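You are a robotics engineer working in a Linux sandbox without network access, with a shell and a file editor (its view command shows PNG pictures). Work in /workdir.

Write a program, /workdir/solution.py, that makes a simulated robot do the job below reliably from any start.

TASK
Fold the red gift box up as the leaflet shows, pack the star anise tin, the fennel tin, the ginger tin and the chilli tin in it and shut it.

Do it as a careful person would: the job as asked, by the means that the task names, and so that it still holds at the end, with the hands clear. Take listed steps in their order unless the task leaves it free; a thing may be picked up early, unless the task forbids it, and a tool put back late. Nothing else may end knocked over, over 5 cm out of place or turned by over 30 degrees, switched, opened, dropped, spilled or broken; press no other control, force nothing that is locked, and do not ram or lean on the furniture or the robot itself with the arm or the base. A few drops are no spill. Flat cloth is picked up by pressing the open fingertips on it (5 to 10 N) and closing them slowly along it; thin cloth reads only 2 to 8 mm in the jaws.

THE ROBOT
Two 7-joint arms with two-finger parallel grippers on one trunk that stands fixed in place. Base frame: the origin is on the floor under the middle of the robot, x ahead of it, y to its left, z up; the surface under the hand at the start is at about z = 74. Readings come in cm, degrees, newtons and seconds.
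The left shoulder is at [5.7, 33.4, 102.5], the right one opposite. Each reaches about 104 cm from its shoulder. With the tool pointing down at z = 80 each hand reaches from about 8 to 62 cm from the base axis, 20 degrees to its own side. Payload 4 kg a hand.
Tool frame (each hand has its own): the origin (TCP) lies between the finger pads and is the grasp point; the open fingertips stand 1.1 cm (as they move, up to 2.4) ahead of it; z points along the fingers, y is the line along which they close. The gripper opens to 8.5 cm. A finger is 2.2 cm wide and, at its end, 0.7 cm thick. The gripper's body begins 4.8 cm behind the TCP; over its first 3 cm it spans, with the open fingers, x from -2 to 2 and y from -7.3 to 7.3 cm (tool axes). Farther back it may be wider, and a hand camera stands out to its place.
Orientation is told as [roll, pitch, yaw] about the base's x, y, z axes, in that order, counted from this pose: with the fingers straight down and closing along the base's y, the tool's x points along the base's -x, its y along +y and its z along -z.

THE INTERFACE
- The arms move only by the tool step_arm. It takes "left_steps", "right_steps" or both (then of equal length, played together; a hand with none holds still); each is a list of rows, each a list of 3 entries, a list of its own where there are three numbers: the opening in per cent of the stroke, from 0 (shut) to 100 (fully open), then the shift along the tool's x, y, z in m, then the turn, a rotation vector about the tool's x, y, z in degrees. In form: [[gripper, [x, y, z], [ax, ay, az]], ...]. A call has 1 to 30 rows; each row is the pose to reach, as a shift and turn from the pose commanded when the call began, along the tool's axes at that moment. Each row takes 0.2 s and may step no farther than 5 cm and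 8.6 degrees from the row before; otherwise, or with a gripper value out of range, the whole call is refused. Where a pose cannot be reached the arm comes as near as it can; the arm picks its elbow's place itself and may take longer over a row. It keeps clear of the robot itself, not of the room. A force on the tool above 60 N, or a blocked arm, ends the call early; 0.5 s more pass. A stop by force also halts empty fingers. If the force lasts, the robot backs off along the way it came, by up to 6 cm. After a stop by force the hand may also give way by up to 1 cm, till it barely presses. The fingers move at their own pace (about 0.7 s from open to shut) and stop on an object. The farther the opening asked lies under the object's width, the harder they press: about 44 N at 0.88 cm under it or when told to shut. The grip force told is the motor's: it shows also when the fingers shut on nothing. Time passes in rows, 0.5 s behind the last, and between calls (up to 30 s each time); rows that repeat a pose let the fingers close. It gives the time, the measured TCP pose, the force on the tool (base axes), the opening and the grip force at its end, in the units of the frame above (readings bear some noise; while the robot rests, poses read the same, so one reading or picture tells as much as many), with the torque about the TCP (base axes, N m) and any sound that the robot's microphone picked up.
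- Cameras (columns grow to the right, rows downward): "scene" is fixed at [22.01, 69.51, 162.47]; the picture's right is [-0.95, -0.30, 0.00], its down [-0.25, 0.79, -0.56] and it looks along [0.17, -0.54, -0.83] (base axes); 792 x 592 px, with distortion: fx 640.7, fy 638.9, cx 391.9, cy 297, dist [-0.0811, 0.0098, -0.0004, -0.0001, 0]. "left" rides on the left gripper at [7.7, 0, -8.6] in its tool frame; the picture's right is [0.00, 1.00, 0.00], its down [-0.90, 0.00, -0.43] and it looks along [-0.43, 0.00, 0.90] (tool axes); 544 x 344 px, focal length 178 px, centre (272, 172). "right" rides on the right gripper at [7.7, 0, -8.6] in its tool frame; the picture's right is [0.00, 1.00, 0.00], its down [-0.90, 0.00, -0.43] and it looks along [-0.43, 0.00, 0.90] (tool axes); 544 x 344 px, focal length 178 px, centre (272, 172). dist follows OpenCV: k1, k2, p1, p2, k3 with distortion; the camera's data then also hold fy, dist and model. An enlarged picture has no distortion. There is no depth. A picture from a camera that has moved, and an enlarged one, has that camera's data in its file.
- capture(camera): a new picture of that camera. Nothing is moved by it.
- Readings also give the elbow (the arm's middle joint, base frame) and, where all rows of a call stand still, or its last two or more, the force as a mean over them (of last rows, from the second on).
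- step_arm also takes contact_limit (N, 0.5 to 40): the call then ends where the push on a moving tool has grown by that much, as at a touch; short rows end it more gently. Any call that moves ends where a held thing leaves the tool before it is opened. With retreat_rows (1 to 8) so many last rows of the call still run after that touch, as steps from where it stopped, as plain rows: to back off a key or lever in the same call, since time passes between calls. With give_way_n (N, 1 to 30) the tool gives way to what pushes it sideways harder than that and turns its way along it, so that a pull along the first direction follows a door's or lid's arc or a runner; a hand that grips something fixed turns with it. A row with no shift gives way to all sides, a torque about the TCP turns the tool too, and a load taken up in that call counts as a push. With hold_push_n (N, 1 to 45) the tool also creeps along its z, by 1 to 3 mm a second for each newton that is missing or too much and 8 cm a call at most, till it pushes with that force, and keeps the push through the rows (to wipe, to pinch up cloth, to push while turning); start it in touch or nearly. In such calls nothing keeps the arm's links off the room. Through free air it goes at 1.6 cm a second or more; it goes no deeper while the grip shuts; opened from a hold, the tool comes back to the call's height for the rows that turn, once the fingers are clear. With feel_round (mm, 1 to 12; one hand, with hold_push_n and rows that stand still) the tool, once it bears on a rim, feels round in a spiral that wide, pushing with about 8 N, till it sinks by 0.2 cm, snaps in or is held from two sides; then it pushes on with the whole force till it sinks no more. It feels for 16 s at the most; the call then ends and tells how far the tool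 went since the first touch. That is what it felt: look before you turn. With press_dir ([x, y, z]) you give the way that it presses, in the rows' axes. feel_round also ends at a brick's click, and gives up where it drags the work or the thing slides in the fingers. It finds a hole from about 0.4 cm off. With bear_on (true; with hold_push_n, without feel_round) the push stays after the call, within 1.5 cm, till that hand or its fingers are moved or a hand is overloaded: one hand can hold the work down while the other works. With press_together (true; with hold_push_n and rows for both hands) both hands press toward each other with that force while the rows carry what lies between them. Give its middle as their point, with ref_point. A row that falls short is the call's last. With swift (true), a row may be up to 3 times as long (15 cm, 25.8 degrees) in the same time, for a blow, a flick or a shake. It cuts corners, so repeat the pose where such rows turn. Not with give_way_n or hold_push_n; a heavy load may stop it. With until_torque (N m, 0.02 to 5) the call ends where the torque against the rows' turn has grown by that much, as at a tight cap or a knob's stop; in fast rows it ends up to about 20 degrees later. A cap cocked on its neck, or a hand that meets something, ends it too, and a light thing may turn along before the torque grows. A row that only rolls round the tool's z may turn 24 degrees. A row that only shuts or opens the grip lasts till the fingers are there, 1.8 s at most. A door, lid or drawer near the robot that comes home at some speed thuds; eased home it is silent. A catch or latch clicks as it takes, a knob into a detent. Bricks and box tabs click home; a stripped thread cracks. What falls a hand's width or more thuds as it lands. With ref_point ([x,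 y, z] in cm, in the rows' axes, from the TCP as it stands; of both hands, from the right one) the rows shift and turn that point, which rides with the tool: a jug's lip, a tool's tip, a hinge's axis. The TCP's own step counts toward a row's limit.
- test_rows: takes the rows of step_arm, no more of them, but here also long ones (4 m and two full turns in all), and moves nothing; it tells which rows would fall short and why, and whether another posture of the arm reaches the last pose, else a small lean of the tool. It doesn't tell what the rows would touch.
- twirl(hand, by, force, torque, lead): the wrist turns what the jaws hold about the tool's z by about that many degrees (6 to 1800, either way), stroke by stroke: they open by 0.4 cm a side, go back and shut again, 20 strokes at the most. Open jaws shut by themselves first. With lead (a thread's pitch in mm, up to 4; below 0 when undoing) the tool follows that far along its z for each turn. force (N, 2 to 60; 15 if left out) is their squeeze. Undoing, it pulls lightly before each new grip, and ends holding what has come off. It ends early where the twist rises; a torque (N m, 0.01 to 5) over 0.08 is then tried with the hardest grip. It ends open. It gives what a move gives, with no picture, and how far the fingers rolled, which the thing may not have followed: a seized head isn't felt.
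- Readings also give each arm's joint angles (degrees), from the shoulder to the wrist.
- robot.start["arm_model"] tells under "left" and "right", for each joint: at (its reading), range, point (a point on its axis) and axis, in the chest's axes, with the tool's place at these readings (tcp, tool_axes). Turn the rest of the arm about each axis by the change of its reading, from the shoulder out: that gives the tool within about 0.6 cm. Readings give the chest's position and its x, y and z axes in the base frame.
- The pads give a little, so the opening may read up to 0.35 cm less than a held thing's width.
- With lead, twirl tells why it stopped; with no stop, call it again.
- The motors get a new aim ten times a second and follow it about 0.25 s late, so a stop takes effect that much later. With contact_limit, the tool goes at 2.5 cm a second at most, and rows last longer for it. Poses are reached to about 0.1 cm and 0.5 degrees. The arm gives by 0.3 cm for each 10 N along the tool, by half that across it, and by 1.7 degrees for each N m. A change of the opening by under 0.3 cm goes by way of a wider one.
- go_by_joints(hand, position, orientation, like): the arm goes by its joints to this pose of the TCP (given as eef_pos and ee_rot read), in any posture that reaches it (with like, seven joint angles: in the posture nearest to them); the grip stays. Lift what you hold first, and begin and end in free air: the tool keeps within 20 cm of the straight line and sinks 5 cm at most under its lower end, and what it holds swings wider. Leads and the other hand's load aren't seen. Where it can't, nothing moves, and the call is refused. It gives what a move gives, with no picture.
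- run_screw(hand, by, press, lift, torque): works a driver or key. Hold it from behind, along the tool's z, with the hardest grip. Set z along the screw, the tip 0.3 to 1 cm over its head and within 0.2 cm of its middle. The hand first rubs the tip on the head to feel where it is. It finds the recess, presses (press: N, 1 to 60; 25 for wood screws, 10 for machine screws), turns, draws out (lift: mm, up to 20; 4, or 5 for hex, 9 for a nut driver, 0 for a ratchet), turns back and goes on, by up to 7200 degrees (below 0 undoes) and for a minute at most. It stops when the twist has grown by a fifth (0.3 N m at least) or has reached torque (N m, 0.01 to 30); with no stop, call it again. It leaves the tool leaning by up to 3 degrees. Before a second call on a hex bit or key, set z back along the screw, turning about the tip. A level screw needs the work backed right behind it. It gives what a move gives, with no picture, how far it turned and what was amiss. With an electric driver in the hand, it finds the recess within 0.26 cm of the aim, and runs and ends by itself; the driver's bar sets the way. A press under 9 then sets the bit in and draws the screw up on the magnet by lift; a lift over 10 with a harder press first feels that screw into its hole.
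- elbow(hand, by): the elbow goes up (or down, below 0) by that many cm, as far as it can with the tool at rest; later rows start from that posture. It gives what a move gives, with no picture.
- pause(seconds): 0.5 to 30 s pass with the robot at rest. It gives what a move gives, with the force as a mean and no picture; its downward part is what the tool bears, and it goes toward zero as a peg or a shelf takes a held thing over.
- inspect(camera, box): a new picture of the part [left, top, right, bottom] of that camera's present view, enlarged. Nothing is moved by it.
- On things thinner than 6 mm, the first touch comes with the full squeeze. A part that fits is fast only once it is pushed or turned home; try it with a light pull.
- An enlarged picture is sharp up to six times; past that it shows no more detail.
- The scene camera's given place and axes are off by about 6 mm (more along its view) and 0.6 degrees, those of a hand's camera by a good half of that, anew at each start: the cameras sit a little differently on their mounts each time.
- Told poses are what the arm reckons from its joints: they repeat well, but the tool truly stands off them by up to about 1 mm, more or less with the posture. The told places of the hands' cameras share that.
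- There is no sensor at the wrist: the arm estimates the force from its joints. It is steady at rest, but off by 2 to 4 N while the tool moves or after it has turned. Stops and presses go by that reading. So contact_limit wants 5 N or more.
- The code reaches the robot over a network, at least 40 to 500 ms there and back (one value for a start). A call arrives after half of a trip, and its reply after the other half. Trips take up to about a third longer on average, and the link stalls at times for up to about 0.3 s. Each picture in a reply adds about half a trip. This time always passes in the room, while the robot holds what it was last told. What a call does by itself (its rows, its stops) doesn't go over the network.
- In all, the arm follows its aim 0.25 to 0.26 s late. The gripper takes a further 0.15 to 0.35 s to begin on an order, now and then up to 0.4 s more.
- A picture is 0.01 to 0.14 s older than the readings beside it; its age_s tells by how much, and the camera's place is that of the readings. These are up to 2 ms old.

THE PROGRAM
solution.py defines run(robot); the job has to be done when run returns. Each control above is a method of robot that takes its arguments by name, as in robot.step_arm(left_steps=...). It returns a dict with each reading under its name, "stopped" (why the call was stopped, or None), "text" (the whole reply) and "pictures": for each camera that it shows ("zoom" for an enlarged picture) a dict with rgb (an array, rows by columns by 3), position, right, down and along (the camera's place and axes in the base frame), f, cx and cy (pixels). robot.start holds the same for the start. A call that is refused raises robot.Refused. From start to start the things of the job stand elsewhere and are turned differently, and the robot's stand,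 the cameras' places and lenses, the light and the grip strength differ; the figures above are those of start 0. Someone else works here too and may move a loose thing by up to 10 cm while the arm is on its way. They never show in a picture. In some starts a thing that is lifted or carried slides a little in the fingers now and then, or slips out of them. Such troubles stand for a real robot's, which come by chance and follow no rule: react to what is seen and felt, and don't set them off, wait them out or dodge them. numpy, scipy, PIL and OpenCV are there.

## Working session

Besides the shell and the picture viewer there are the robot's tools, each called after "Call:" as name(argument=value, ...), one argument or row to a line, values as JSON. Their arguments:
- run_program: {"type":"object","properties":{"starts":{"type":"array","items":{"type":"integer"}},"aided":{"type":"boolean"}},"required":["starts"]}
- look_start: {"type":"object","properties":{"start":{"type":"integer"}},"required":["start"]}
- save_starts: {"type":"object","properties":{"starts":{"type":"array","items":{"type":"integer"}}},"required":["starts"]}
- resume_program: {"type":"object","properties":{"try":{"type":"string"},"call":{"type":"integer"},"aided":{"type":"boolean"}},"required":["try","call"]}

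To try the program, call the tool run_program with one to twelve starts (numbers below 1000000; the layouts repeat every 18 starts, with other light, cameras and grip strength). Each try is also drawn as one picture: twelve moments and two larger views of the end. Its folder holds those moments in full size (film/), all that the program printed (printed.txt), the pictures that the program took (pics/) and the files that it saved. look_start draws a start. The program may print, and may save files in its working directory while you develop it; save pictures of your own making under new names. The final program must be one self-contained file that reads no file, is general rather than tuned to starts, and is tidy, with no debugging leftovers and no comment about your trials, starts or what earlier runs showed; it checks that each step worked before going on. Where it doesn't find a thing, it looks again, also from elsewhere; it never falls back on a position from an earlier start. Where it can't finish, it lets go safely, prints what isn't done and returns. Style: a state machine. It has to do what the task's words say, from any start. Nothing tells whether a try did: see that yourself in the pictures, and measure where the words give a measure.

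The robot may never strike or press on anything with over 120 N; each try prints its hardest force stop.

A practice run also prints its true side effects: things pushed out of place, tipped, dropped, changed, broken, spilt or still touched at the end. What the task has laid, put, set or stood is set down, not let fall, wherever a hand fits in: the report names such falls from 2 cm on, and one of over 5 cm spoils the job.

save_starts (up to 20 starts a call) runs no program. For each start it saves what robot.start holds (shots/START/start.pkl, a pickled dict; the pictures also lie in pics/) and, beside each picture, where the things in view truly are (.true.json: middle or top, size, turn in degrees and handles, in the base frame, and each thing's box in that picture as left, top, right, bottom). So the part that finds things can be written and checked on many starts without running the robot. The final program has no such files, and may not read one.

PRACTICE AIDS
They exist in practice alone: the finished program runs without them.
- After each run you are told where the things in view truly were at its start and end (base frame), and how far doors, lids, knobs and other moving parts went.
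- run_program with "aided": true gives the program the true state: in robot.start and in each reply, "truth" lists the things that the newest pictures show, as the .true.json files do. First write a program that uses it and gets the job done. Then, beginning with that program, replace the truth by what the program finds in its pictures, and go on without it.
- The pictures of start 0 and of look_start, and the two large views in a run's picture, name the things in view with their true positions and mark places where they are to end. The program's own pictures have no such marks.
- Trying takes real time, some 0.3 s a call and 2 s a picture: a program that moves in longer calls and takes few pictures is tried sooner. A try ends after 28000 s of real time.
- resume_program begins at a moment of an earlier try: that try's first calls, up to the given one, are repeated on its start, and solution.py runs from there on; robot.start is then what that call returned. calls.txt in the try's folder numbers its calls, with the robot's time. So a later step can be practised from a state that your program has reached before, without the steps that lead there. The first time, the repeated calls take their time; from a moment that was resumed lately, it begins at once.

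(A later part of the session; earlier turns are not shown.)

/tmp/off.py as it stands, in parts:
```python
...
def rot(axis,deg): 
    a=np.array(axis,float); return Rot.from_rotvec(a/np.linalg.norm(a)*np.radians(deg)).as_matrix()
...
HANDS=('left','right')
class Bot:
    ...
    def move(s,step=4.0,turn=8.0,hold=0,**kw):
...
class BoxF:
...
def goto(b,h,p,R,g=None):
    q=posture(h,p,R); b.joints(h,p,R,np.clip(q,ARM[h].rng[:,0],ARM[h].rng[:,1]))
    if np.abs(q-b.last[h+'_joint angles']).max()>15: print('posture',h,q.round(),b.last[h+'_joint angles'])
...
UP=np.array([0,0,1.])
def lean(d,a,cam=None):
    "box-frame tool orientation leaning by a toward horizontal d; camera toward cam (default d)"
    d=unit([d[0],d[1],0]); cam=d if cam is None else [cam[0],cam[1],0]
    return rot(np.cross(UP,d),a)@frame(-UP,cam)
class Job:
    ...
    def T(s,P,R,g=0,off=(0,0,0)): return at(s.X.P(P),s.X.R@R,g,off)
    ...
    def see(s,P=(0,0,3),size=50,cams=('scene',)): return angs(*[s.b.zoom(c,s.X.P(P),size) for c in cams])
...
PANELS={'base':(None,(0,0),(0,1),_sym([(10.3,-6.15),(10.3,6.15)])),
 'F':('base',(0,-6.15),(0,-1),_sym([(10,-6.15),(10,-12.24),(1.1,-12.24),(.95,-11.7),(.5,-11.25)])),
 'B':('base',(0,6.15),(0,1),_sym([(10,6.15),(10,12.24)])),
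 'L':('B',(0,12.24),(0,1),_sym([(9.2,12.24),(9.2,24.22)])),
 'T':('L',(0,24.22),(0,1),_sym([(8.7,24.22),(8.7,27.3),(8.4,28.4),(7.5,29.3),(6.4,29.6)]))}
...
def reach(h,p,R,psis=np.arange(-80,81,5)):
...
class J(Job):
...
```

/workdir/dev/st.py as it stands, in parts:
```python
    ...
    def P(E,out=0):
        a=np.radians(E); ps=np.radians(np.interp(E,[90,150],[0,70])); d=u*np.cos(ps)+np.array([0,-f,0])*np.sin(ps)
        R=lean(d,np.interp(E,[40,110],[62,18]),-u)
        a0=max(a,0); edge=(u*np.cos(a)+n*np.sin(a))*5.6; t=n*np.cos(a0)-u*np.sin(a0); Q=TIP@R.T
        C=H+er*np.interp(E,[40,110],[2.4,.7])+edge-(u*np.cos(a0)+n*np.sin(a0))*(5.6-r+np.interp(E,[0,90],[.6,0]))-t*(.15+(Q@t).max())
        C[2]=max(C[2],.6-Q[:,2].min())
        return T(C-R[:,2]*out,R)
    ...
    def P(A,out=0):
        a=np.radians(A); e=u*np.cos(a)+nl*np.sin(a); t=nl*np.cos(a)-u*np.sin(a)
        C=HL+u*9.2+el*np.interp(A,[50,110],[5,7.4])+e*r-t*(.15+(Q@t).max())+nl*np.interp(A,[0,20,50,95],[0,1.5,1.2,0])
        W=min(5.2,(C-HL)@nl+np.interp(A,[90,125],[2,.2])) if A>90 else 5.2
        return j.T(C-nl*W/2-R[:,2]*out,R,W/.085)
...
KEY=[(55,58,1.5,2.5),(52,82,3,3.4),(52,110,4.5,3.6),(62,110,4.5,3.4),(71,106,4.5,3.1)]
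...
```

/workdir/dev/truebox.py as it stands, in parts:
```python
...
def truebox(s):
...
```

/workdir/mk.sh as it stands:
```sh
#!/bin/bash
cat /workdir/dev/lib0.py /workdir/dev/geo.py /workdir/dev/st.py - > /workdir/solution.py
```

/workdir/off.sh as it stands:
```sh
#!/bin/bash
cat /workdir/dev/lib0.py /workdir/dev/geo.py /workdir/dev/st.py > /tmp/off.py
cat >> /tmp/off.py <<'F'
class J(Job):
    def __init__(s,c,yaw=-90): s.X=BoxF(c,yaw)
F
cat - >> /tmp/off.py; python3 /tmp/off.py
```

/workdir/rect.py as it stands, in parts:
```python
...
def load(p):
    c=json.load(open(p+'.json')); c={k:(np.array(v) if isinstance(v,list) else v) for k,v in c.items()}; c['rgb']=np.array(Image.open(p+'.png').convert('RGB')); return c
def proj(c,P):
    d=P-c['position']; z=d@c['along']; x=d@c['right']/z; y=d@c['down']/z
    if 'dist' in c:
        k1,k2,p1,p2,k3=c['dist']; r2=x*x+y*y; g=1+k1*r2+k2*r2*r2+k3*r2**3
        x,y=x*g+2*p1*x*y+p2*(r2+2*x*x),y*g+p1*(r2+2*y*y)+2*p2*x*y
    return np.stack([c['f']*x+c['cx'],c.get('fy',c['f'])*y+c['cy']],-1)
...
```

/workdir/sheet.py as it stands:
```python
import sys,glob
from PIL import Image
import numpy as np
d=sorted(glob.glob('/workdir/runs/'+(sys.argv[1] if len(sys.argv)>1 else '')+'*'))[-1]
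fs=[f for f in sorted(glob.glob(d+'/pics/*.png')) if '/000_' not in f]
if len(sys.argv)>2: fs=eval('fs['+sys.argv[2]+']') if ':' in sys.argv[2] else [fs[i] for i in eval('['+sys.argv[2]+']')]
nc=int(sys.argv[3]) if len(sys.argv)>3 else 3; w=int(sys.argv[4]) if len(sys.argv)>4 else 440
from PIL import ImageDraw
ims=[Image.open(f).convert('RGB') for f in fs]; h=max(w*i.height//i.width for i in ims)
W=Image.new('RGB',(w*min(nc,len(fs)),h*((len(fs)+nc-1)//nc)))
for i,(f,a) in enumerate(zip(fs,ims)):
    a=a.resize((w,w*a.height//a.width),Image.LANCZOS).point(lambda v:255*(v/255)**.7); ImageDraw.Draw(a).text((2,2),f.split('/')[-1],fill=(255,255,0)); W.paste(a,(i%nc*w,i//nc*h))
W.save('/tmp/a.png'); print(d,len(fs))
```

Call:
resume_program(
  try="053_start2",
  call=296,
  aided=true,
)

```text
start 2: the program ran to its end; ended at 854 s after 37 calls; force stops 0; side effects: none; picture: runs/055_start2/film.png
truly, at the start (base frame, cm): red gift box middle [33.5, 16.3, 74.1], turned -82.0 degrees; star anise tin middle [32.7, -30.1, 76.0], turned -170.0 degrees; red gift box inside top [33.9, 16.3, 74.3], turned -82.0 degrees; fennel tin middle [38.6, -25.1, 76.0], turned -145.0 degrees; ginger tin middle [27.6, -24.2, 76.0], turned -120.0 degrees; chilli tin middle [33.6, -19.2, 76.0], turned -95.0 degrees; red gift box right lid wing middle [53.3, 7.5, 74.1], turned to 0.0 degrees (shut 90.0, open 0.0); red gift box right back ear middle [44.3, 5.0, 74.1], turned to 0.0 degrees (shut 90.0, open 0.0); red gift box lid middle [51.6, 18.9, 74.1], turned to -0.0 degrees (shut 90.0, open 0.0); red gift box tuck flap middle [60.2, 20.1, 74.1], turned to -0.0 degrees (shut 90.0, open 0.0); red gift box back wall middle [42.6, 17.6, 74.1], turned to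 -0.0 degrees (shut 90.0, open 0.0); leaflet middle [77.8, 21.2, 87.3], turned -85.0 degrees; red t-shirt middle [63.8, -33.2, 78.8], its own corners (two of the hem, then the upper outer ends) [[73.2, -32.4, 74.7], [62.8, -35.1, 74.6], [71.9, -20.3, 75.6], [70.7, -39.2, 74.5]], the middle of its top edge [52.8, -30.0, 74.9], 12% lying open; red gift box right outer wall middle [35.4, 3.0, 74.1], turned to 0.0 degrees (shut 90.0, open 0.0); red gift box right wall top middle [35.9, -0.3, 74.1], turned to 0.0 degrees (shut 90.0, open 0.0); spice tray middle [33.1, -24.6, 74.6], turned -140.0 degrees
truly, at the end (base frame, cm): red gift box middle [42.1, 14.0, 74.1], turned -90.0 degrees; star anise tin middle [32.7, -30.1, 76.0], turned -170.0 degrees; red gift box inside top [42.5, 14.0, 74.3], turned -90.0 degrees; fennel tin middle [44.6, 10.6, 75.9], turned -151.0 degrees; ginger tin middle [39.9, 17.3, 75.9], turned -118.0 degrees; chilli tin middle [39.9, 10.6, 75.9], turned -97.0 degrees; spice tray middle [33.1, -24.7, 74.6], turned -140.0 degrees; red gift box right wall top middle [42.2, 4.0, 80.3], turned to 89.8 degrees (shut 90.0, open 0.0); red gift box right front ear middle [38.7, 4.0, 77.1], turned to 89.5 degrees (shut 90.0, open 0.0); red gift box right outer wall middle [42.2, 3.7, 77.2], turned to 89.5 degrees (shut 90.0, open 0.0); red gift box right lid wing middle [42.1, 4.8, 77.8], turned to 89.8 degrees (shut 90.0, open 0.0); red gift box right inner wall middle [42.2, 4.4, 77.3], turned to 89.5 degrees (shut 90.0, open 0.0); red gift box lid middle [42.1, 14.0, 80.0], turned to 91.0 degrees (shut 90.0, open 0.0); red t-shirt middle [63.8, -33.2, 78.8], its own corners (two of the hem, then the upper outer ends) [[73.2, -32.4, 74.7], [62.8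, -35.1, 74.6], [71.9, -20.3, 75.6], [70.7, -39.2, 74.5]], the middle of its top edge [52.8, -30.0, 74.9], 12% lying open; red gift box left wall top middle [42.1, 24.1, 80.2], turned to 91.5 degrees (shut 90.0, open 0.0); red gift box front wall middle [35.9, 14.0, 77.2], turned to 88.5 degrees (shut 90.0, open 0.0)
truly, parts that move: red gift box right lid wing turns from 90 (shut) to 0 (open) degrees: 0 at the start, 0 to 89.8 on the way, 89.8 at the end; red gift box right back ear turns from 90 (shut) to 0 (open) degrees: 0 at the start, 0 to 0 on the way, 0 at the end; red gift box lid turns from 90 (shut) to 0 (open) degrees: -0 at the start, -17.3 to 91 on the way, 91 at the end; red gift box tuck flap turns from 90 (shut) to 0 (open) degrees: -0 at the start, -0 to 106.1 on the way, 88.6 at the end; red gift box back wall turns from 90 (shut) to 0 (open) degrees: -0 at the start, -0 to 91.3 on the way, 91.2 at the end; red gift box right outer wall turns from 90 (shut) to 0 (open) degrees: 0 at the start, 0 to 90.4 on the way, 89.5 at the end; red gift box right wall top turns from 90 (shut) to 0 (open) degrees: 0 at the start, 0 to 89.8 on the way, 89.8 at the end; red gift box right front ear turns from 90 (shut) to 0 (open) degrees: 89.5 at the start, 89.5 to 90 on the way, 89.5 at the end
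start [ 1.5  3.3 -2.5] 0.0 F=88 B=85 L=-17 T=53 rfe=90 ro=90 rt=90 ri=90 lw=88 rw=90 | [42.0, 14.0, 74.1] -90.0 0 []
55 [ 2.4  3.5 -1.2] 0.0 F=88 L=52 T=53 rfe=90 lt=92 ro=90 rt=90 ri=90 lw=88 rw=90 | [42.0, 14.0, 74.1] -90.0 0 []
over [ 2.45  2.58 -1.73] 3.72 F=88 L=52 T=58 rfe=90 lt=92 ro=90 rt=90 ri=90 lw=88 rw=90 | [42.1, 14.0, 74.1] -90.0 0 []
(52, 82, 3, 3.4) [0.  3.3 0.5] 5.07 F=88 L=52 T=75 rfe=90 lt=92 ro=90 rt=90 ri=90 lw=88 rw=90 | [42.1, 14.0, 74.1] -90.0 0 []
(52, 110, 4.5, 3.6) [-1.7  2.1  0.8] 5.04 F=88 L=50 T=105 rfe=90 lt=92 ro=90 rt=90 ri=90 lw=88 rw=90 | [42.1, 14.0, 74.1] -90.0 0 []
(62, 110, 4.5, 3.4) [-0.2  3.4  1.3] 5.04 F=88 L=59 T=106 rfe=90 lt=92 ro=90 rt=90 ri=90 lw=88 rw=90 | [42.1, 14.0, 74.1] -90.0 0 []
(71, 106, 4.5, 3.1) [0.9 3.3 1.9] 5.07 F=88 L=68 T=102 rfe=90 lt=92 ro=90 rt=90 ri=90 lw=88 rw=90 | [42.1, 14.0, 74.1] -90.0 0 []
open [2.2  2.36 0.26] 7.15 F=88 L=69 T=102 rfe=90 lt=92 ro=90 rt=90 ri=90 lw=88 rw=90 | [42.1, 14.0, 74.1] -90.0 0 []
down [2.05 3.99 1.34] 7.12 F=88 L=90 T=89 rfe=90 lt=92 ro=90 rt=90 ri=90 lw=89 rw=90 | [42.1, 14.0, 74.1] -90.0 0 []
free [ 0.47  3.1  -3.4 ] 0.0 F=88 B=91 L=90 T=89 rfe=90 lt=92 ro=90 rt=90 ri=90 rw=90 | [42.1, 14.0, 74.1] -90.0 0 []
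press [0.01 4.67 5.84] 0.0 F=88 L=91 T=89 rfe=90 lt=92 ro=90 rt=90 ri=90 lw=89 rw=90 | [42.1, 14.0, 74.1] -90.0 0 []
end [ 0.8  2.5 -2.7] 0.0 F=88 L=91 T=89 rfe=90 lt=92 ro=90 rt=90 ri=90 lw=89 rw=90 | [42.1, 14.0, 74.1] -90.0 0 []
F=88 L=91 rfe=90 lt=92 ro=90 rt=90 ri=90 rw=90 | [42.1, 14.0, 74.1] -90.0 0
F=88 L=91 rfe=90 lt=92 ro=90 rt=90 ri=90 rw=90 | [42.1, 14.0, 74.1] -90.0 0
```

```bash
cd /workdir
python3 sheet.py 055 2,3,5,7,9,14 3 440
```

```text
/workdir/runs/055_start2 6
```

View /tmp/a.png

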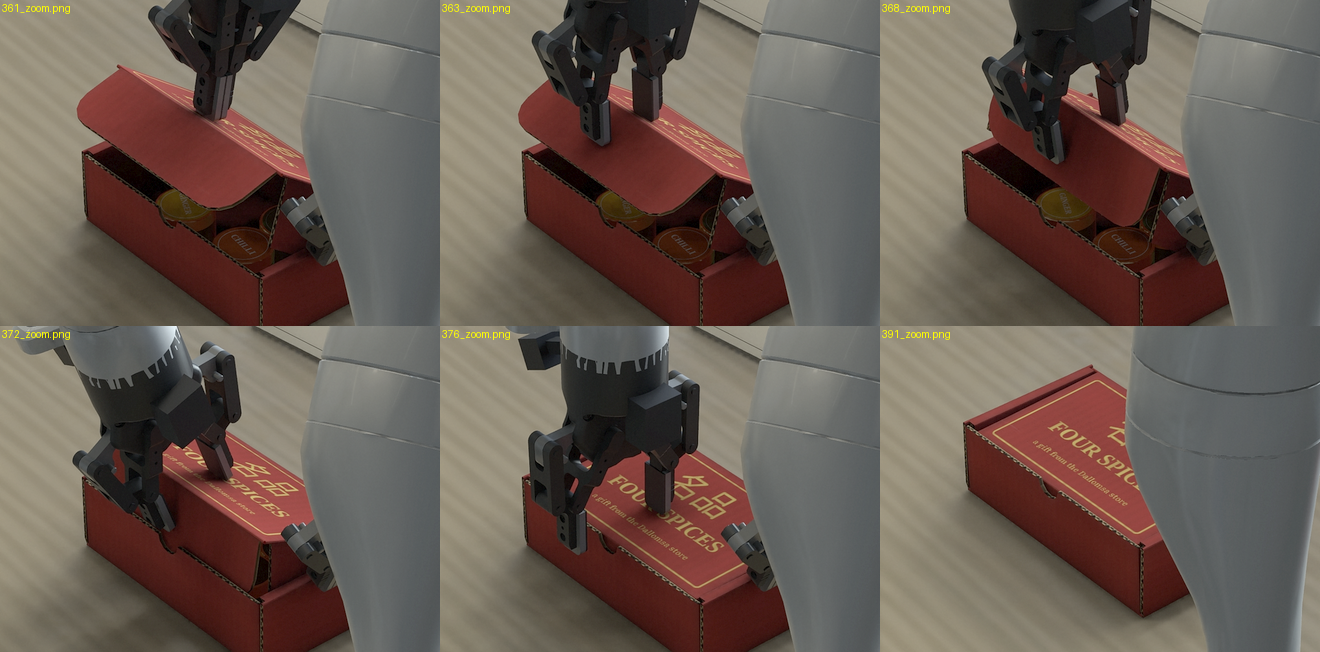

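```bash
cd /workdir; cat rect.py dev/truebox.py; ls shots/3/pics; python3 - <<'E'
import json
t=json.load(open('/workdir/shots/3/pics/000_scene.true.json'))
t=t['things'] if isinstance(t,dict) else t
for x in t:
    if 'gift box ' not in x['name'] or 'lid wing' in x['name']: print(json.dumps(x)[:420])
E
nproc; free -g | head -2; ls -la --time-style=full-iso runs/05[0-5]*/calls.txt
```

```text
import json,numpy as np,cv2,sys
from PIL import Image
def load(p):
    c=json.load(open(p+'.json')); c={k:(np.array(v) if isinstance(v,list) else v) for k,v in c.items()}; c['rgb']=np.array(Image.open(p+'.png').convert('RGB')); return c
def proj(c,P):
    d=P-c['position']; z=d@c['along']; x=d@c['right']/z; y=d@c['down']/z
    if 'dist' in c:
        k1,k2,p1,p2,k3=c['dist']; r2=x*x+y*y; g=1+k1*r2+k2*r2*r2+k3*r2**3
        x,y=x*g+2*p1*x*y+p2*(r2+2*x*x),y*g+p1*(r2+2*y*y)+2*p2*x*y
    return np.stack([c['f']*x+c['cx'],c.get('fy',c['f'])*y+c['cy']],-1)
if __name__=='__main__':
    a=np.radians(-59); ex=np.array([np.cos(a),np.sin(a),0]); ey=np.array([-np.sin(a),np.cos(a),0]); c0=np.array([44.47,18.28,74.2])
    S=32
    U,V=np.meshgrid(np.arange(-25,25,1/S),np.arange(31,-14,-1/S))
    P=c0+U[...,None]*ex+V[...,None]*ey
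    out=np.zeros(U.shape+(3,),np.uint8)
    for n in ['007_left']+['%03d_zoom'%i for i in range(8,14)]:
        c=load('runs/003_start1/pics/'+n); q=(proj(c,P)-0.5).astype(np.float32)
        im=cv2.remap(c['rgb'],q[...,0],q[...,1],cv2.INTER_CUBIC)
        m=(q[...,0]>0)&(q[...,0]<543)&(q[...,1]>0)&(q[...,1]<343)
        out[m]=im[m]
    out=np.clip(out*1.6,0,255).astype(np.uint8)
    Image.fromarray(out).save('/tmp/blank_raw.png')
    for u in range(-24,25,2): cv2.putText(out,str(u),(int((u+25)*S),12),0,0.4,(255,255,255)); 
    for v in range(-12,31,2): cv2.putText(out,str(v),(0,int((31-v)*S)),0,0.4,(255,255,255))
    for u in range(-24,25,2):
        for v in range(-12,31,2): cv2.circle(out,(int((u+25)*S),int((31-v)*S)),1,(0,255,255),-1)
    Image.fromarray(out).save('/tmp/b.png')
import json,numpy as np
M={'back wall':(0,6.15,0,9.2),'front wall':(0,-6.15,0,-9.2),'lid':(0,12.24,0,18.24),'tuck flap':(0,24.22,0,26.92)}
for n,s in(('left',-1),('right',1)):
    M.update({n+' back ear':(s*10,9.27,s*12.73,9.05),n+' front ear':(s*10,-9.27,s*12.73,-9.05),n+' inner wall':(s*17.1,0,s*20.11,0),n+' lid wing':(s*9.2,18.08,s*11.46,18.35),n+' outer wall':(s*10.32,0,s*13.4,0),n+' wall top':(s*16.43,0,s*16.77,0)})
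def truebox(s):
    th={}
    for c in ['scene','right','left']:
        for x in json.load(open(f'/workdir/shots/{s}/pics/000_{c}.true.json'))['things']: th[x['name']]=x
    A=[(0,0)];B=[th['red gift box']['centre'][:2]]
    for k,m in M.items():
        if 'red gift box '+k in th: x=th['red gift box '+k]; A+=[m[:2],m[2:]]; B+=[x['pivot'][:2],x['centre'][:2]]
    A=np.array(A)@[1,1j];B=np.array(B)@[1,1j]; r=np.sum((B-B.mean())*np.conj(A-A.mean())); r/=abs(r); t=B.mean()-r*A.mean()
    return round(float(t.real),2),round(float(t.imag),2),round(float(np.degrees(np.angle(r))),2)
if __name__=='__main__':
    print({s:truebox(s) for s in range(18)})
000_left.json
000_left.png
000_left.true.json
000_right.json
000_right.png
000_right.true.json
000_scene.json
000_scene.png
000_scene.true.json
{"name": "red gift box", "centre": [47.7, 26.7, 74.1], "size": [20.6, 12.3, 0.3], "yaw": 35.0, "tilt": 0, "foot_top_z": [74.0, 74.3], "box": [343, 216, 426, 289]}
{"name": "star anise tin", "centre": [42.5, -29.5, 76.0], "size": [4.6, 4.6, 3.2], "yaw": -118.0, "tilt": 0, "foot_top_z": [74.4, 77.6], "box": [443, 427, 465, 452]}
{"name": "fennel tin", "centre": [42.1, -21.7, 76.0], "size": [4.6, 4.6, 3.2], "yaw": -93.0, "tilt": 0, "foot_top_z": [74.4, 77.6], "box": [440, 398, 449, 412]}
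{"name": "ginger tin", "centre": [34.7, -29.8, 76.0], "size": [4.6, 4.6, 3.2], "yaw": -68.0, "tilt": 0, "foot_top_z": [74.4, 77.6], "box": [410, 445, 432, 465]}
{"name": "chilli tin", "centre": [34.4, -22.0, 76.0], "size": [4.6, 4.6, 3.2], "yaw": -43.0, "tilt": 0, "foot_top_z": [74.4, 77.6]}
{"name": "red t-shirt", "centre": [63.8, -28.2, 78.8], "corners": [[55.4, -18.1, 74.6], [57.5, -35.8, 80.5], [72.9, -35.3, 74.7], [70.3, -13.5, 75.1]], "top_z": 88.8, "own_corners": [[73.2, -27.4, 74.7], [62.8, -30.1, 74.6], [71.9, -15.3, 75.6], [70.7, -34.2, 74.5]], "lies_open": 0.12, "neck": [52.8, -25.0, 74.9], "box": [481, 344, 590, 446]}
2
               total        used        free      shared  buff/cache   available
Mem:               3           0           3           0           0           3
-rw-r--r-- 1 agent agent 4019 1970-01-01 00:00:00.000000000 +0000 runs/050_start2/calls.txt
-rw-r--r-- 1 agent agent 4910 1970-01-01 00:00:00.000000000 +0000 runs/051_start2/calls.txt
-rw-r--r-- 1 agent agent 5313 1970-01-01 00:00:00.000000000 +0000 runs/052_start2/calls.txt
-rw-r--r-- 1 agent agent 6925 1970-01-01 00:00:00.000000000 +0000 runs/053_start2/calls.txt
-rw-r--r-- 1 agent agent 6986 1970-01-01 00:00:00.000000000 +0000 runs/054_start2/calls.txt
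-rw-r--r-- 1 agent agent 6921 1970-01-01 00:00:00.000000000 +0000 runs/055_start2/calls.txt
```

```bash
cd /workdir; ./off.sh <<'E'
import sys; sys.path[:0]=['/workdir','/workdir/dev']
from rect import load
from truebox import truebox
from PIL import Image
S=2.3; Y,X=np.meshgrid(np.arange(80,-55,-1/S),np.arange(100,5,-1/S)); P=np.stack([X,Y,X*0+74.1],-1); T=[]
for s in range(18):
    c=load(f'/workdir/shots/{s}/pics/000_scene'); q=(proj(c,P)-.5).astype(np.float32); im=cv2.remap(c['rgb'],q[...,0],q[...,1],cv2.INTER_AREA); im=(255*(im/255)**.75).astype(np.uint8)
    x,y,a=truebox(s); B=BoxF((x,y),a); px=lambda p:(int((80-p[1])*S),int((100-p[0])*S))
    for k,p in PANELS.items(): cv2.polylines(im,[np.array([px(B.P(u,v,0)) for u,v in p[3]])],True,(255,255,0))
    for sy in(33,-33): cv2.circle(im,px((6,sy)),3,(0,255,255),-1)
    cv2.putText(im,f"{s} {np.round(c['position']).astype(int)}",(2,12),0,.4,(255,255,255)); T.append(im)
Image.fromarray(np.vstack([np.hstack(T[i*6:i*6+6]) for i in range(3)])).save('/tmp/a.png')
E
```

```text
(no output)
```

View /tmp/a.png

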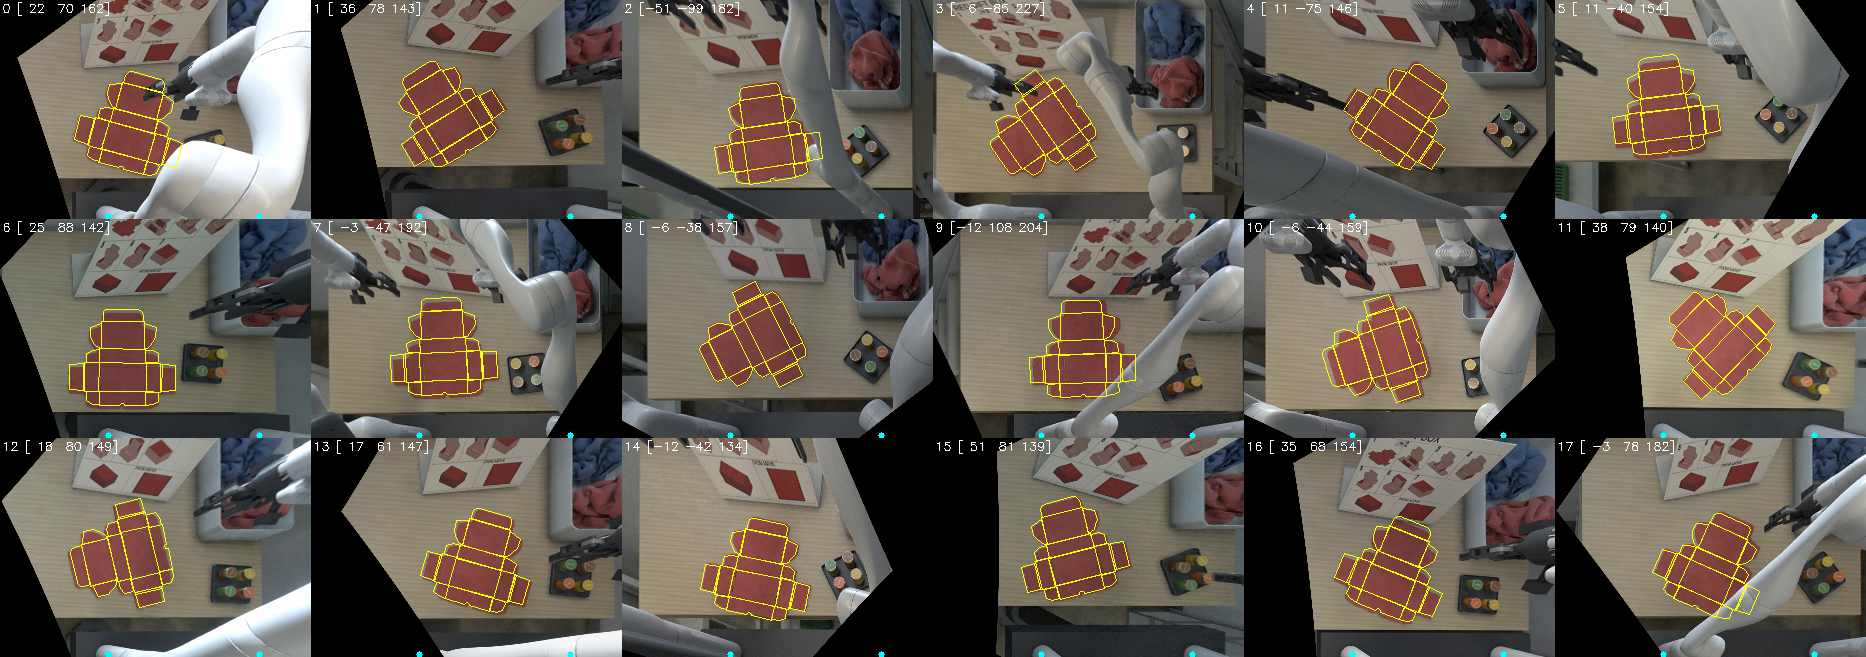

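Call:
save_starts(
  starts=[18,19,20,21,22,23,24,25,26,27,28,29,30,31,32,33,34,35],
)

```text
shots/18: start.pkl, pics/000_scene.true.json, pics/000_right.true.json, pics/000_left.true.json
shots/19: start.pkl, pics/000_scene.true.json, pics/000_right.true.json, pics/000_left.true.json
shots/20: start.pkl, pics/000_scene.true.json, pics/000_right.true.json, pics/000_left.true.json
shots/21: start.pkl, pics/000_scene.true.json, pics/000_right.true.json, pics/000_left.true.json
shots/22: start.pkl, pics/000_scene.true.json, pics/000_right.true.json, pics/000_left.true.json
shots/23: start.pkl, pics/000_scene.true.json, pics/000_right.true.json, pics/000_left.true.json
shots/24: start.pkl, pics/000_scene.true.json, pics/000_right.true.json, pics/000_left.true.json
shots/25: start.pkl, pics/000_scene.true.json, pics/000_right.true.json, pics/000_left.true.json
shots/26: start.pkl, pics/000_scene.true.json, pics/000_right.true.json, pics/000_left.true.json
shots/27: start.pkl, pics/000_scene.true.json, pics/000_right.true.json, pics/000_left.true.json
shots/28: start.pkl, pics/000_scene.true.json, pics/000_right.true.json, pics/000_left.true.json
shots/29: start.pkl, pics/000_scene.true.json, pics/000_right.true.json, pics/000_left.true.json
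shots/30: start.pkl, pics/000_scene.true.json, pics/000_right.true.json, pics/000_left.true.json
shots/31: start.pkl, pics/000_scene.true.json, pics/000_right.true.json, pics/000_left.true.json
shots/32: start.pkl, pics/000_scene.true.json, pics/000_right.true.json, pics/000_left.true.json
shots/33: start.pkl, pics/000_scene.true.json, pics/000_right.true.json, pics/000_left.true.json
shots/34: start.pkl, pics/000_scene.true.json, pics/000_right.true.json, pics/000_left.true.json
shots/35: start.pkl, pics/000_scene.true.json, pics/000_right.true.json, pics/000_left.true.json
```

```bash
cd /workdir; python3 - <<'E'
import json,pickle,numpy as np,sys
sys.path[:0]=['dev']
from truebox import truebox
for s0 in range(18):
  th={}
  for s in(s0,s0+18):
    for c in ['scene','right','left']:
        for x in json.load(open(f'shots/{s}/pics/000_{c}.true.json'))['things']: th[x['name']]=x
  g=lambda k:(th[k]['centre'][:2],th[k].get('yaw')) if k in th else None
  print(s0,truebox(s0+18),'tray',g('spice tray'),'leaf',g('leaflet'),'shirt',g('red t-shirt') and g('red t-shirt')[0])
  if s0==2: print([(k,x.get('size')) for k,x in th.items() if 'gift' not in k])
for s in(0,18,1,19,2,20,3,21):
  st=pickle.load(open(f'shots/{s}/start.pkl','rb')); print(s,st['left_eef_pos'],st['right_eef_pos'],{c:(p['rgb'].shape[:2],p['f'],p.get('model'),np.round(p['position']).tolist()) for c,p in st['pictures'].items() if c!='right'})
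print({(c,p.get('model'),p['rgb'].shape,round(p['f']/10)) for s in range(36) for c,p in pickle.load(open(f'shots/{s}/start.pkl','rb'))['pictures'].items()})
E
```

```text
0 (38.5, 24.06, -105.24) tray ([34.2, -11.3], 16.0) leaf None shirt [68.8, -28.3]
1 (44.47, 18.28, -58.5) tray ([41.6, -27.5], -72.0) leaf None shirt [73.8, -33.2]
2 (33.51, 16.26, -81.77) tray ([33.1, -24.6], -140.0) leaf ([77.8, 21.2], -85.0) shirt [63.8, -33.2]
[('star anise tin', [4.6, 4.6, 3.2]), ('fennel tin', [4.6, 4.6, 3.2]), ('ginger tin', [4.6, 4.6, 3.2]), ('chilli tin', [4.6, 4.6, 3.2]), ('leaflet', [42.0, 19.3, 26.5]), ('red t-shirt', None), ('spice tray', [16.5, 16.5, 1.2]), ('washing tub', [29.0, 46.0, 8.5])]
3 (47.72, 26.7, 34.98) tray None leaf None shirt [63.8, -28.2]
4 (43.63, 14.59, -123.8) tray ([42.3, -35.7], -133.0) leaf None shirt [73.8, -38.3]
5 (45.98, 31.61, -83.25) tray ([50.5, -18.1], -134.0) leaf None shirt [78.8, -23.2]
6 (31.17, 26.67, -90.56) tray ([38.6, -7.9], -5.0) leaf None shirt [63.8, -28.2]
7 (35.87, 22.3, -87.82) tray ([33.6, -13.8], 96.0) leaf ([79.8, 20.7], -98.0) shirt [63.8, -33.2]
8 (49.88, 16.74, 26.78) tray ([39.3, -26.9], 52.0) leaf ([82.0, 13.1], -92.0) shirt [68.8, -38.2]
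9 (34.97, 14.94, -88.59) tray None leaf ([75.7, 10.8], -91.0) shirt [63.8, -38.3]
10 (43.72, 15.59, 17.73) tray ([32.1, -22.7], 100.0) leaf ([78.0, 18.1], -85.0) shirt [63.8, -33.3]
11 (41.92, 4.02, -44.6) tray None leaf None shirt [63.8, -38.3]
12 (50.05, 19.13, 13.11) tray ([36.8, -21.3], -3.0) leaf None shirt [68.8, -23.3]
13 (39.11, 8.72, -105.9) tray ([40.3, -31.1], -96.0) leaf None shirt [68.8, -38.3]
14 (34.89, 22.22, -101.85) tray ([39.5, -17.3], -64.0) leaf ([80.8, 15.0], -95.0) shirt [68.8, -33.3]
15 (44.11, 18.06, -75.65) tray ([42.4, -28.0], 21.0) leaf None shirt [73.8, -38.2]
16 (35.98, 17.19, -112.07) tray ([33.4, -22.6], -95.0) leaf None shirt [63.8, -33.2]
17 (37.38, 14.24, -113.68) tray ([38.5, -32.1], 37.0) leaf None shirt [68.8, -38.2]
0 [46.33, 28.5, 103.04] [44.94, -9.47, 108.21] {'scene': ((592, 792), 640.7, 'radial', [22.0, 70.0, 162.0]), 'left': ((344, 544), 178.2, None, [39.0, 29.0, 112.0])}
18 [47.91, 25.56, 106.49] [52.95, -11.97, 101.9] {'scene': ((592, 792), 649.2, 'radial', [13.0, 89.0, 138.0]), 'left': ((344, 544), 178.2, None, [40.0, 26.0, 115.0])}
1 [53.68, 8.2, 98.37] [46.57, -28.02, 107.07] {'scene': ((592, 792), 544.4, 'radial', [36.0, 78.0, 143.0]), 'left': ((344, 544), 178.2, None, [46.0, 8.0, 107.0])}
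19 [52.17, 15.13, 103.44] [52.47, -38.36, 102.92] {'scene': ((592, 792), 733.5, 'radial', [-16.0, 82.0, 169.0]), 'left': ((344, 544), 178.2, None, [45.0, 15.0, 112.0])}
2 [53.6, 8.91, 101.35] [45.6, -29.57, 106.11] {'scene': ((592, 792), 733.5, 'radial', [-51.0, -99.0, 182.0]), 'left': ((344, 544), 178.2, None, [46.0, 9.0, 110.0])}
20 [45.33, 7.77, 108.15] [47.3, -26.74, 103.49] {'scene': ((592, 792), 525.3, 'radial', [18.0, 66.0, 150.0]), 'left': ((344, 544), 178.2, None, [38.0, 8.0, 117.0])}
3 [50.81, 19.42, 101.18] [47.24, -26.91, 108.03] {'scene': ((592, 792), 733.5, 'radial', [6.0, -85.0, 227.0]), 'left': ((344, 544), 178.2, None, [43.0, 19.0, 110.0])}
21 [50.06, 21.11, 100.0] [48.85, -23.91, 106.13] {'scene': ((592, 792), 733.5, 'radial', [-17.0, 103.0, 223.0]), 'left': ((344, 544), 178.2, None, [42.0, 21.0, 109.0])}
{('scene', 'radial', (592, 792, 3), 57), ('scene', 'radial', (592, 792, 3), 53), ('scene', 'radial', (592, 792, 3), 66), ('scene', 'radial', (592, 792, 3), 56), ('scene', 'radial', (592, 792, 3), 69), ('left', None, (344, 544, 3), 18), ('scene', 'radial', (592, 792, 3), 65), ('scene', 'radial', (592, 792, 3), 59), ('scene', 'radial', (592, 792, 3), 62), ('scene', 'radial', (592, 792, 3), 58), ('right', None, (344, 544, 3), 18), ('scene', 'radial', (592, 792, 3), 61), ('scene', 'radial', (592, 792, 3), 64), ('scene', 'radial', (592, 792, 3), 54), ('scene', 'radial', (592, 792, 3), 60), ('scene', 'radial', (592, 792, 3), 73)}
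```

```bash
cd /workdir
cat > /tmp/look.py <<'E'
def station(j,s,ln=30,yaw=20,cam=(24,-9,31)):
    R=rot(UP,0)@lean((s,0),ln,(s*np.sin(np.radians(yaw)),-np.cos(np.radians(yaw)))); C=np.array([s*cam[0],cam[1],cam[2]])
    return j.X.P(C-R@[7.7,0,-8.6]),j.X.R@R,0
E
(cat /tmp/look.py; cat <<'E'
for c in((44,22),(44,30),(44,15),(34,26)):
  j=J(c)
  for s,h in((-1,'left'),(1,'right')): p,R,g=station(j,s); print(c,h,p,reach(h,p,R,[0]),reach(h,p,R)[0])
E
) | ./off.sh
(cat /tmp/look.py; cat <<'E'
def run(robot):
    j=Job(robot,(44,22),-90); b=j.b
    for s,h in((-1,'left'),(1,'right')):
        p,R,g=station(j,s); b.move(**{h:(p,)}); goto(b,h,p,R)
    for h in HANDS: robot.capture(camera=h); print(j.see((0,3,5),50,(h,)))
    for h in HANDS: r=robot.inspect(camera=h,box=[200,50,380,250]); print({k:(v.shape if k=='rgb' else v) for k,v in r['pictures']['zoom'].items()},r[h+'_eef_pos'],r[h+'_ee_rot'])
E
) | ./mk.sh
```

```text
(44, 22) left [42.24 39.42 98.87] (40, array([ -31.,   21.,    0.,   99.,  -26.,   77., -119.,    0.])) 43
(44, 22) right [42.24  4.58 98.87] (5, array([  31.,   21.,    0.,   99.,  -35.,   48., -170.,    0.])) 43
(44, 30) left [42.24 47.42 98.87] (33, array([ -40.,   27.,   -0.,   90.,  -23.,   84., -114.,    0.])) 37
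(44, 30) right [42.24 12.58 98.87] (-4, array([ 40.,  27.,   0.,  90., -32.,  47., 179.,   0.])) 52
(44, 15) left [42.24 32.42 98.87] (40, array([ -22.,   18.,   -0.,  105.,  -29.,   72., -125.,    0.])) 40
(44, 15) right [42.24 -2.42 98.87] (14, array([  23.,   18.,    0.,  105.,  -36.,   51., -161.,    0.])) 37
(34, 26) left [32.24 43.42 98.87] (36, array([ -45.,   15.,   -0.,  109.,  -21.,   79., -107.,    0.])) 36
(34, 26) right [32.24  8.58 98.87] (-4, array([ 45.,  15.,   0., 109., -34.,  39., 179.,   0.])) 35
```

Call:
resume_program(
  try="047_start2",
  call=118,
  aided=true,
)

```text
start 2: the program crashed; ended at 315 s after 9 calls; force stops 0; side effects: none; picture: runs/057_start2/film.png
truly, at the start (base frame, cm): red gift box middle [33.5, 16.3, 74.1], turned -82.0 degrees; star anise tin middle [32.7, -30.1, 76.0], turned -170.0 degrees; red gift box inside top [33.9, 16.3, 74.3], turned -82.0 degrees; fennel tin middle [38.6, -25.1, 76.0], turned -145.0 degrees; ginger tin middle [27.6, -24.2, 76.0], turned -120.0 degrees; chilli tin middle [33.6, -19.2, 76.0], turned -95.0 degrees; red gift box right lid wing middle [53.3, 7.5, 74.1], turned to 0.0 degrees (shut 90.0, open 0.0); red gift box right back ear middle [44.3, 5.0, 74.1], turned to 0.0 degrees (shut 90.0, open 0.0); red gift box lid middle [51.6, 18.9, 74.1], turned to -0.0 degrees (shut 90.0, open 0.0); red gift box tuck flap middle [60.2, 20.1, 74.1], turned to -0.0 degrees (shut 90.0, open 0.0); red gift box back wall middle [42.6, 17.6, 74.1], turned to -0.0 degrees (shut 90.0, open 0.0); leaflet middle [77.8, 21.2, 87.3], turned -85.0 degrees; red t-shirt middle [63.8, -33.2, 78.8], its own corners (two of the hem, then the upper outer ends) [[73.2, -32.4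, 74.7], [62.8, -35.1, 74.6], [71.9, -20.3, 75.6], [70.7, -39.2, 74.5]], the middle of its top edge [52.8, -30.0, 74.9], 12% lying open; red gift box right outer wall middle [35.4, 3.0, 74.1], turned to 0.0 degrees (shut 90.0, open 0.0); red gift box right wall top middle [35.9, -0.3, 74.1], turned to 0.0 degrees (shut 90.0, open 0.0); spice tray middle [33.1, -24.6, 74.6], turned -140.0 degrees
truly, at the end (base frame, cm): red gift box middle [44.2, 22.1, 74.2], turned -90.0 degrees; star anise tin middle [32.7, -30.1, 76.0], turned -170.0 degrees; red gift box inside top [44.6, 22.1, 74.3], turned -90.0 degrees; fennel tin middle [38.6, -25.1, 76.0], turned -145.0 degrees; ginger tin middle [27.6, -24.2, 76.0], turned -120.0 degrees; chilli tin middle [33.6, -19.2, 76.0], turned -95.0 degrees; red gift box right lid wing middle [56.1, 10.6, 84.9], turned to 0.2 degrees (shut 90.0, open 0.0); red gift box left lid wing middle [56.3, 33.5, 84.9], turned to 0.2 degrees (shut 90.0, open 0.0); red gift box left front ear middle [40.9, 32.4, 77.1], turned to 84.9 degrees (shut 90.0, open 0.0); red gift box right front ear middle [40.7, 11.9, 77.1], turned to 84.2 degrees (shut 90.0, open 0.0); red gift box right back ear middle [49.3, 11.8, 78.0], turned to 83.3 degrees (shut 90.0, open 0.0); red gift box left back ear middle [49.5, 32.4, 78.0], turned to 82.3 degrees (shut 90.0, open 0.0); red gift box right wall top middle [44.1, 5.3, 74.2], turned to -0.6 degrees (shut 90.0, open 0.0); red gift box left wall top middle [44.4, 38.9, 74.2], turned to -0.8 degrees (shut 90.0, open 0.0); red gift box right inner wall middle [44.1, 2.0, 74.2], turned to 0.5 degrees (shut 90.0, open 0.0); red gift box left inner wall middle [44.4, 42.2, 74.1], turned to 0.7 degrees (shut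 90.0, open 0.0)
truly, parts that move: red gift box right lid wing turns from 90 (shut) to 0 (open) degrees: 0 at the start, 0 to 0.2 on the way, 0.2 at the end; red gift box right back ear turns from 90 (shut) to 0 (open) degrees: 0 at the start, 0 to 83.3 on the way, 83.3 at the end; red gift box lid turns from 90 (shut) to 0 (open) degrees: -0 at the start, -0.1 to -0 on the way, -0.1 at the end; red gift box tuck flap turns from 90 (shut) to 0 (open) degrees: -0 at the start, -0 to -0 on the way, -0 at the end; red gift box back wall turns from 90 (shut) to 0 (open) degrees: -0 at the start, -0 to -0 on the way, -0 at the end; red gift box right outer wall turns from 90 (shut) to 0 (open) degrees: 0 at the start, 0 to 0.1 on the way, 0.1 at the end; red gift box right wall top turns from 90 (shut) to 0 (open) degrees: 0 at the start, -0.6 to 0 on the way, -0.6 at the end; red gift box left inner wall turns from 90 (shut) to 0 (open) degrees: 0.7 at the start, 0.7 to 0.7 on the way, 0.7 at the end
lfe=85 rfe=84 lbe=82 rbe=83 lt=-1 li=1 rt=-1 ri=0 lw=0 rw=0 | [44.2, 22.1, 74.2] -90.0 0
lfe=85 rfe=84 lbe=82 rbe=83 lt=-1 li=1 rt=-1 ri=0 lw=0 rw=0 | [44.2, 22.1, 74.2] -90.0 0
Traceback (most recent call last):
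  File "solution.py", line 427, in run
    for h in HANDS: r=robot.inspect(camera=h,box=[200,50,380,250]); print({k:(v.shape if k=='rgb' else v) for k,v in r['pictures']['zoom'].items()},r[h+'_eef_pos'],r[h+'_ee_rot'])
                                                                                                                                                    ~^^^^^^^^^^^^^^
KeyError: 'left_eef_pos'
```

```bash
cd /workdir; python3 sheet.py 056 0:4 2 640; python3 -c "
from PIL import Image;import glob
for f in sorted(glob.glob('/workdir/runs/056*/pics/*.png')): print(f[-14:],Image.open(f).size)"
```

```text
Traceback (most recent call last):
  File "/workdir/sheet.py", line 4, in <module>
    d=sorted(glob.glob('/workdir/runs/'+(sys.argv[1] if len(sys.argv)>1 else '')+'*'))[-1]
      ~~~~~~~~~~~~~~~~~~~~~~~~~~~~~~~~~~~~~~~~~~~~~~~~~~~~~~~~~~~~~~~~~~~~~~~~~~~~~~~~^^^^
IndexError: list index out of range
```

View /tmp/a.png

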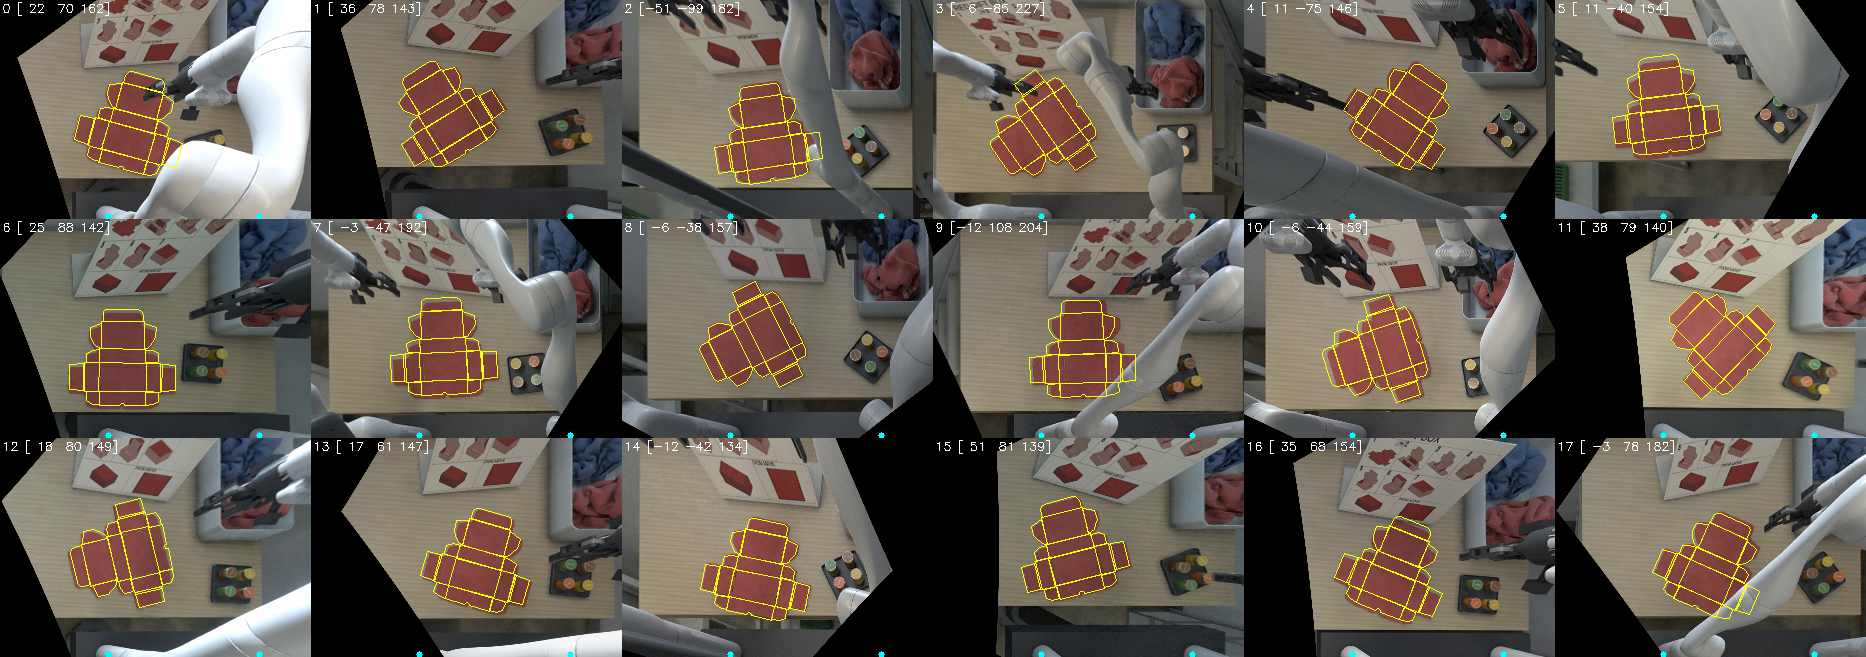

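```bash
cd /workdir; sed -i 's|^import sys,glob$|import sys,glob,os\nif os.path.exists("/tmp/a.png"): os.remove("/tmp/a.png")|' sheet.py; python3 sheet.py 057 1:5 2 640; python3 -c "
from PIL import Image;import glob
for f in sorted(glob.glob('/workdir/runs/057*/pics/*.png')): print(f[-14:],Image.open(f).size,open(f[:-3]+'json').read().replace(' ','').replace('\n',''))"
```

```text
/workdir/runs/057_start2 4
/151_scene.png (792, 592) {"position":[-51.36,-98.66,181.52],"right":[0.77,-0.638,0.0],"down":[-0.3701,-0.4466,-0.8146],"along":[0.5197,0.6272,-0.58],"f":733.5,"cx":391.9,"cy":297.0,"fy":731.4,"dist":[-0.0811,0.0098,-0.0004,-0.0001,0],"model":"radial","age_s":0.046}
s/157_left.png (544, 344) {"position":[35.11,45.99,104.97],"right":[0.3439,0.8144,-0.4673],"down":[0.8488,-0.0568,0.5257],"along":[0.4015,-0.5775,-0.7108],"f":178.2,"cx":272.0,"cy":172.0,"age_s":0.03}
s/158_zoom.png (544, 344) {"position":[35.11,45.99,104.97],"right":[0.344,0.8144,-0.4673],"down":[0.8488,-0.0568,0.5257],"along":[0.4015,-0.5775,-0.7108],"f":403.2,"cx":308.2,"cy":196.9,"age_s":0.042}
/159_right.png (544, 344) {"position":[35.09,-1.87,105.06],"right":[-0.3409,0.8133,0.4716],"down":[0.8504,0.0529,0.5236],"along":[0.4008,0.5794,-0.7097],"f":178.2,"cx":272.0,"cy":172.0,"age_s":0.041}
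s/160_zoom.png (544, 344) {"position":[35.09,-1.87,105.06],"right":[-0.341,0.8133,0.4716],"down":[0.8504,0.0529,0.5236],"along":[0.4009,0.5795,-0.7096],"f":403.2,"cx":238.1,"cy":196.9,"age_s":0.03}
s/161_zoom.png (544, 344) {"position":[35.11,45.99,104.97],"right":[0.344,0.8143,-0.4674],"down":[0.8488,-0.0568,0.5257],"along":[0.4015,-0.5775,-0.7108],"f":306.4,"cx":241.0,"cy":209.8,"age_s":0.023}
```

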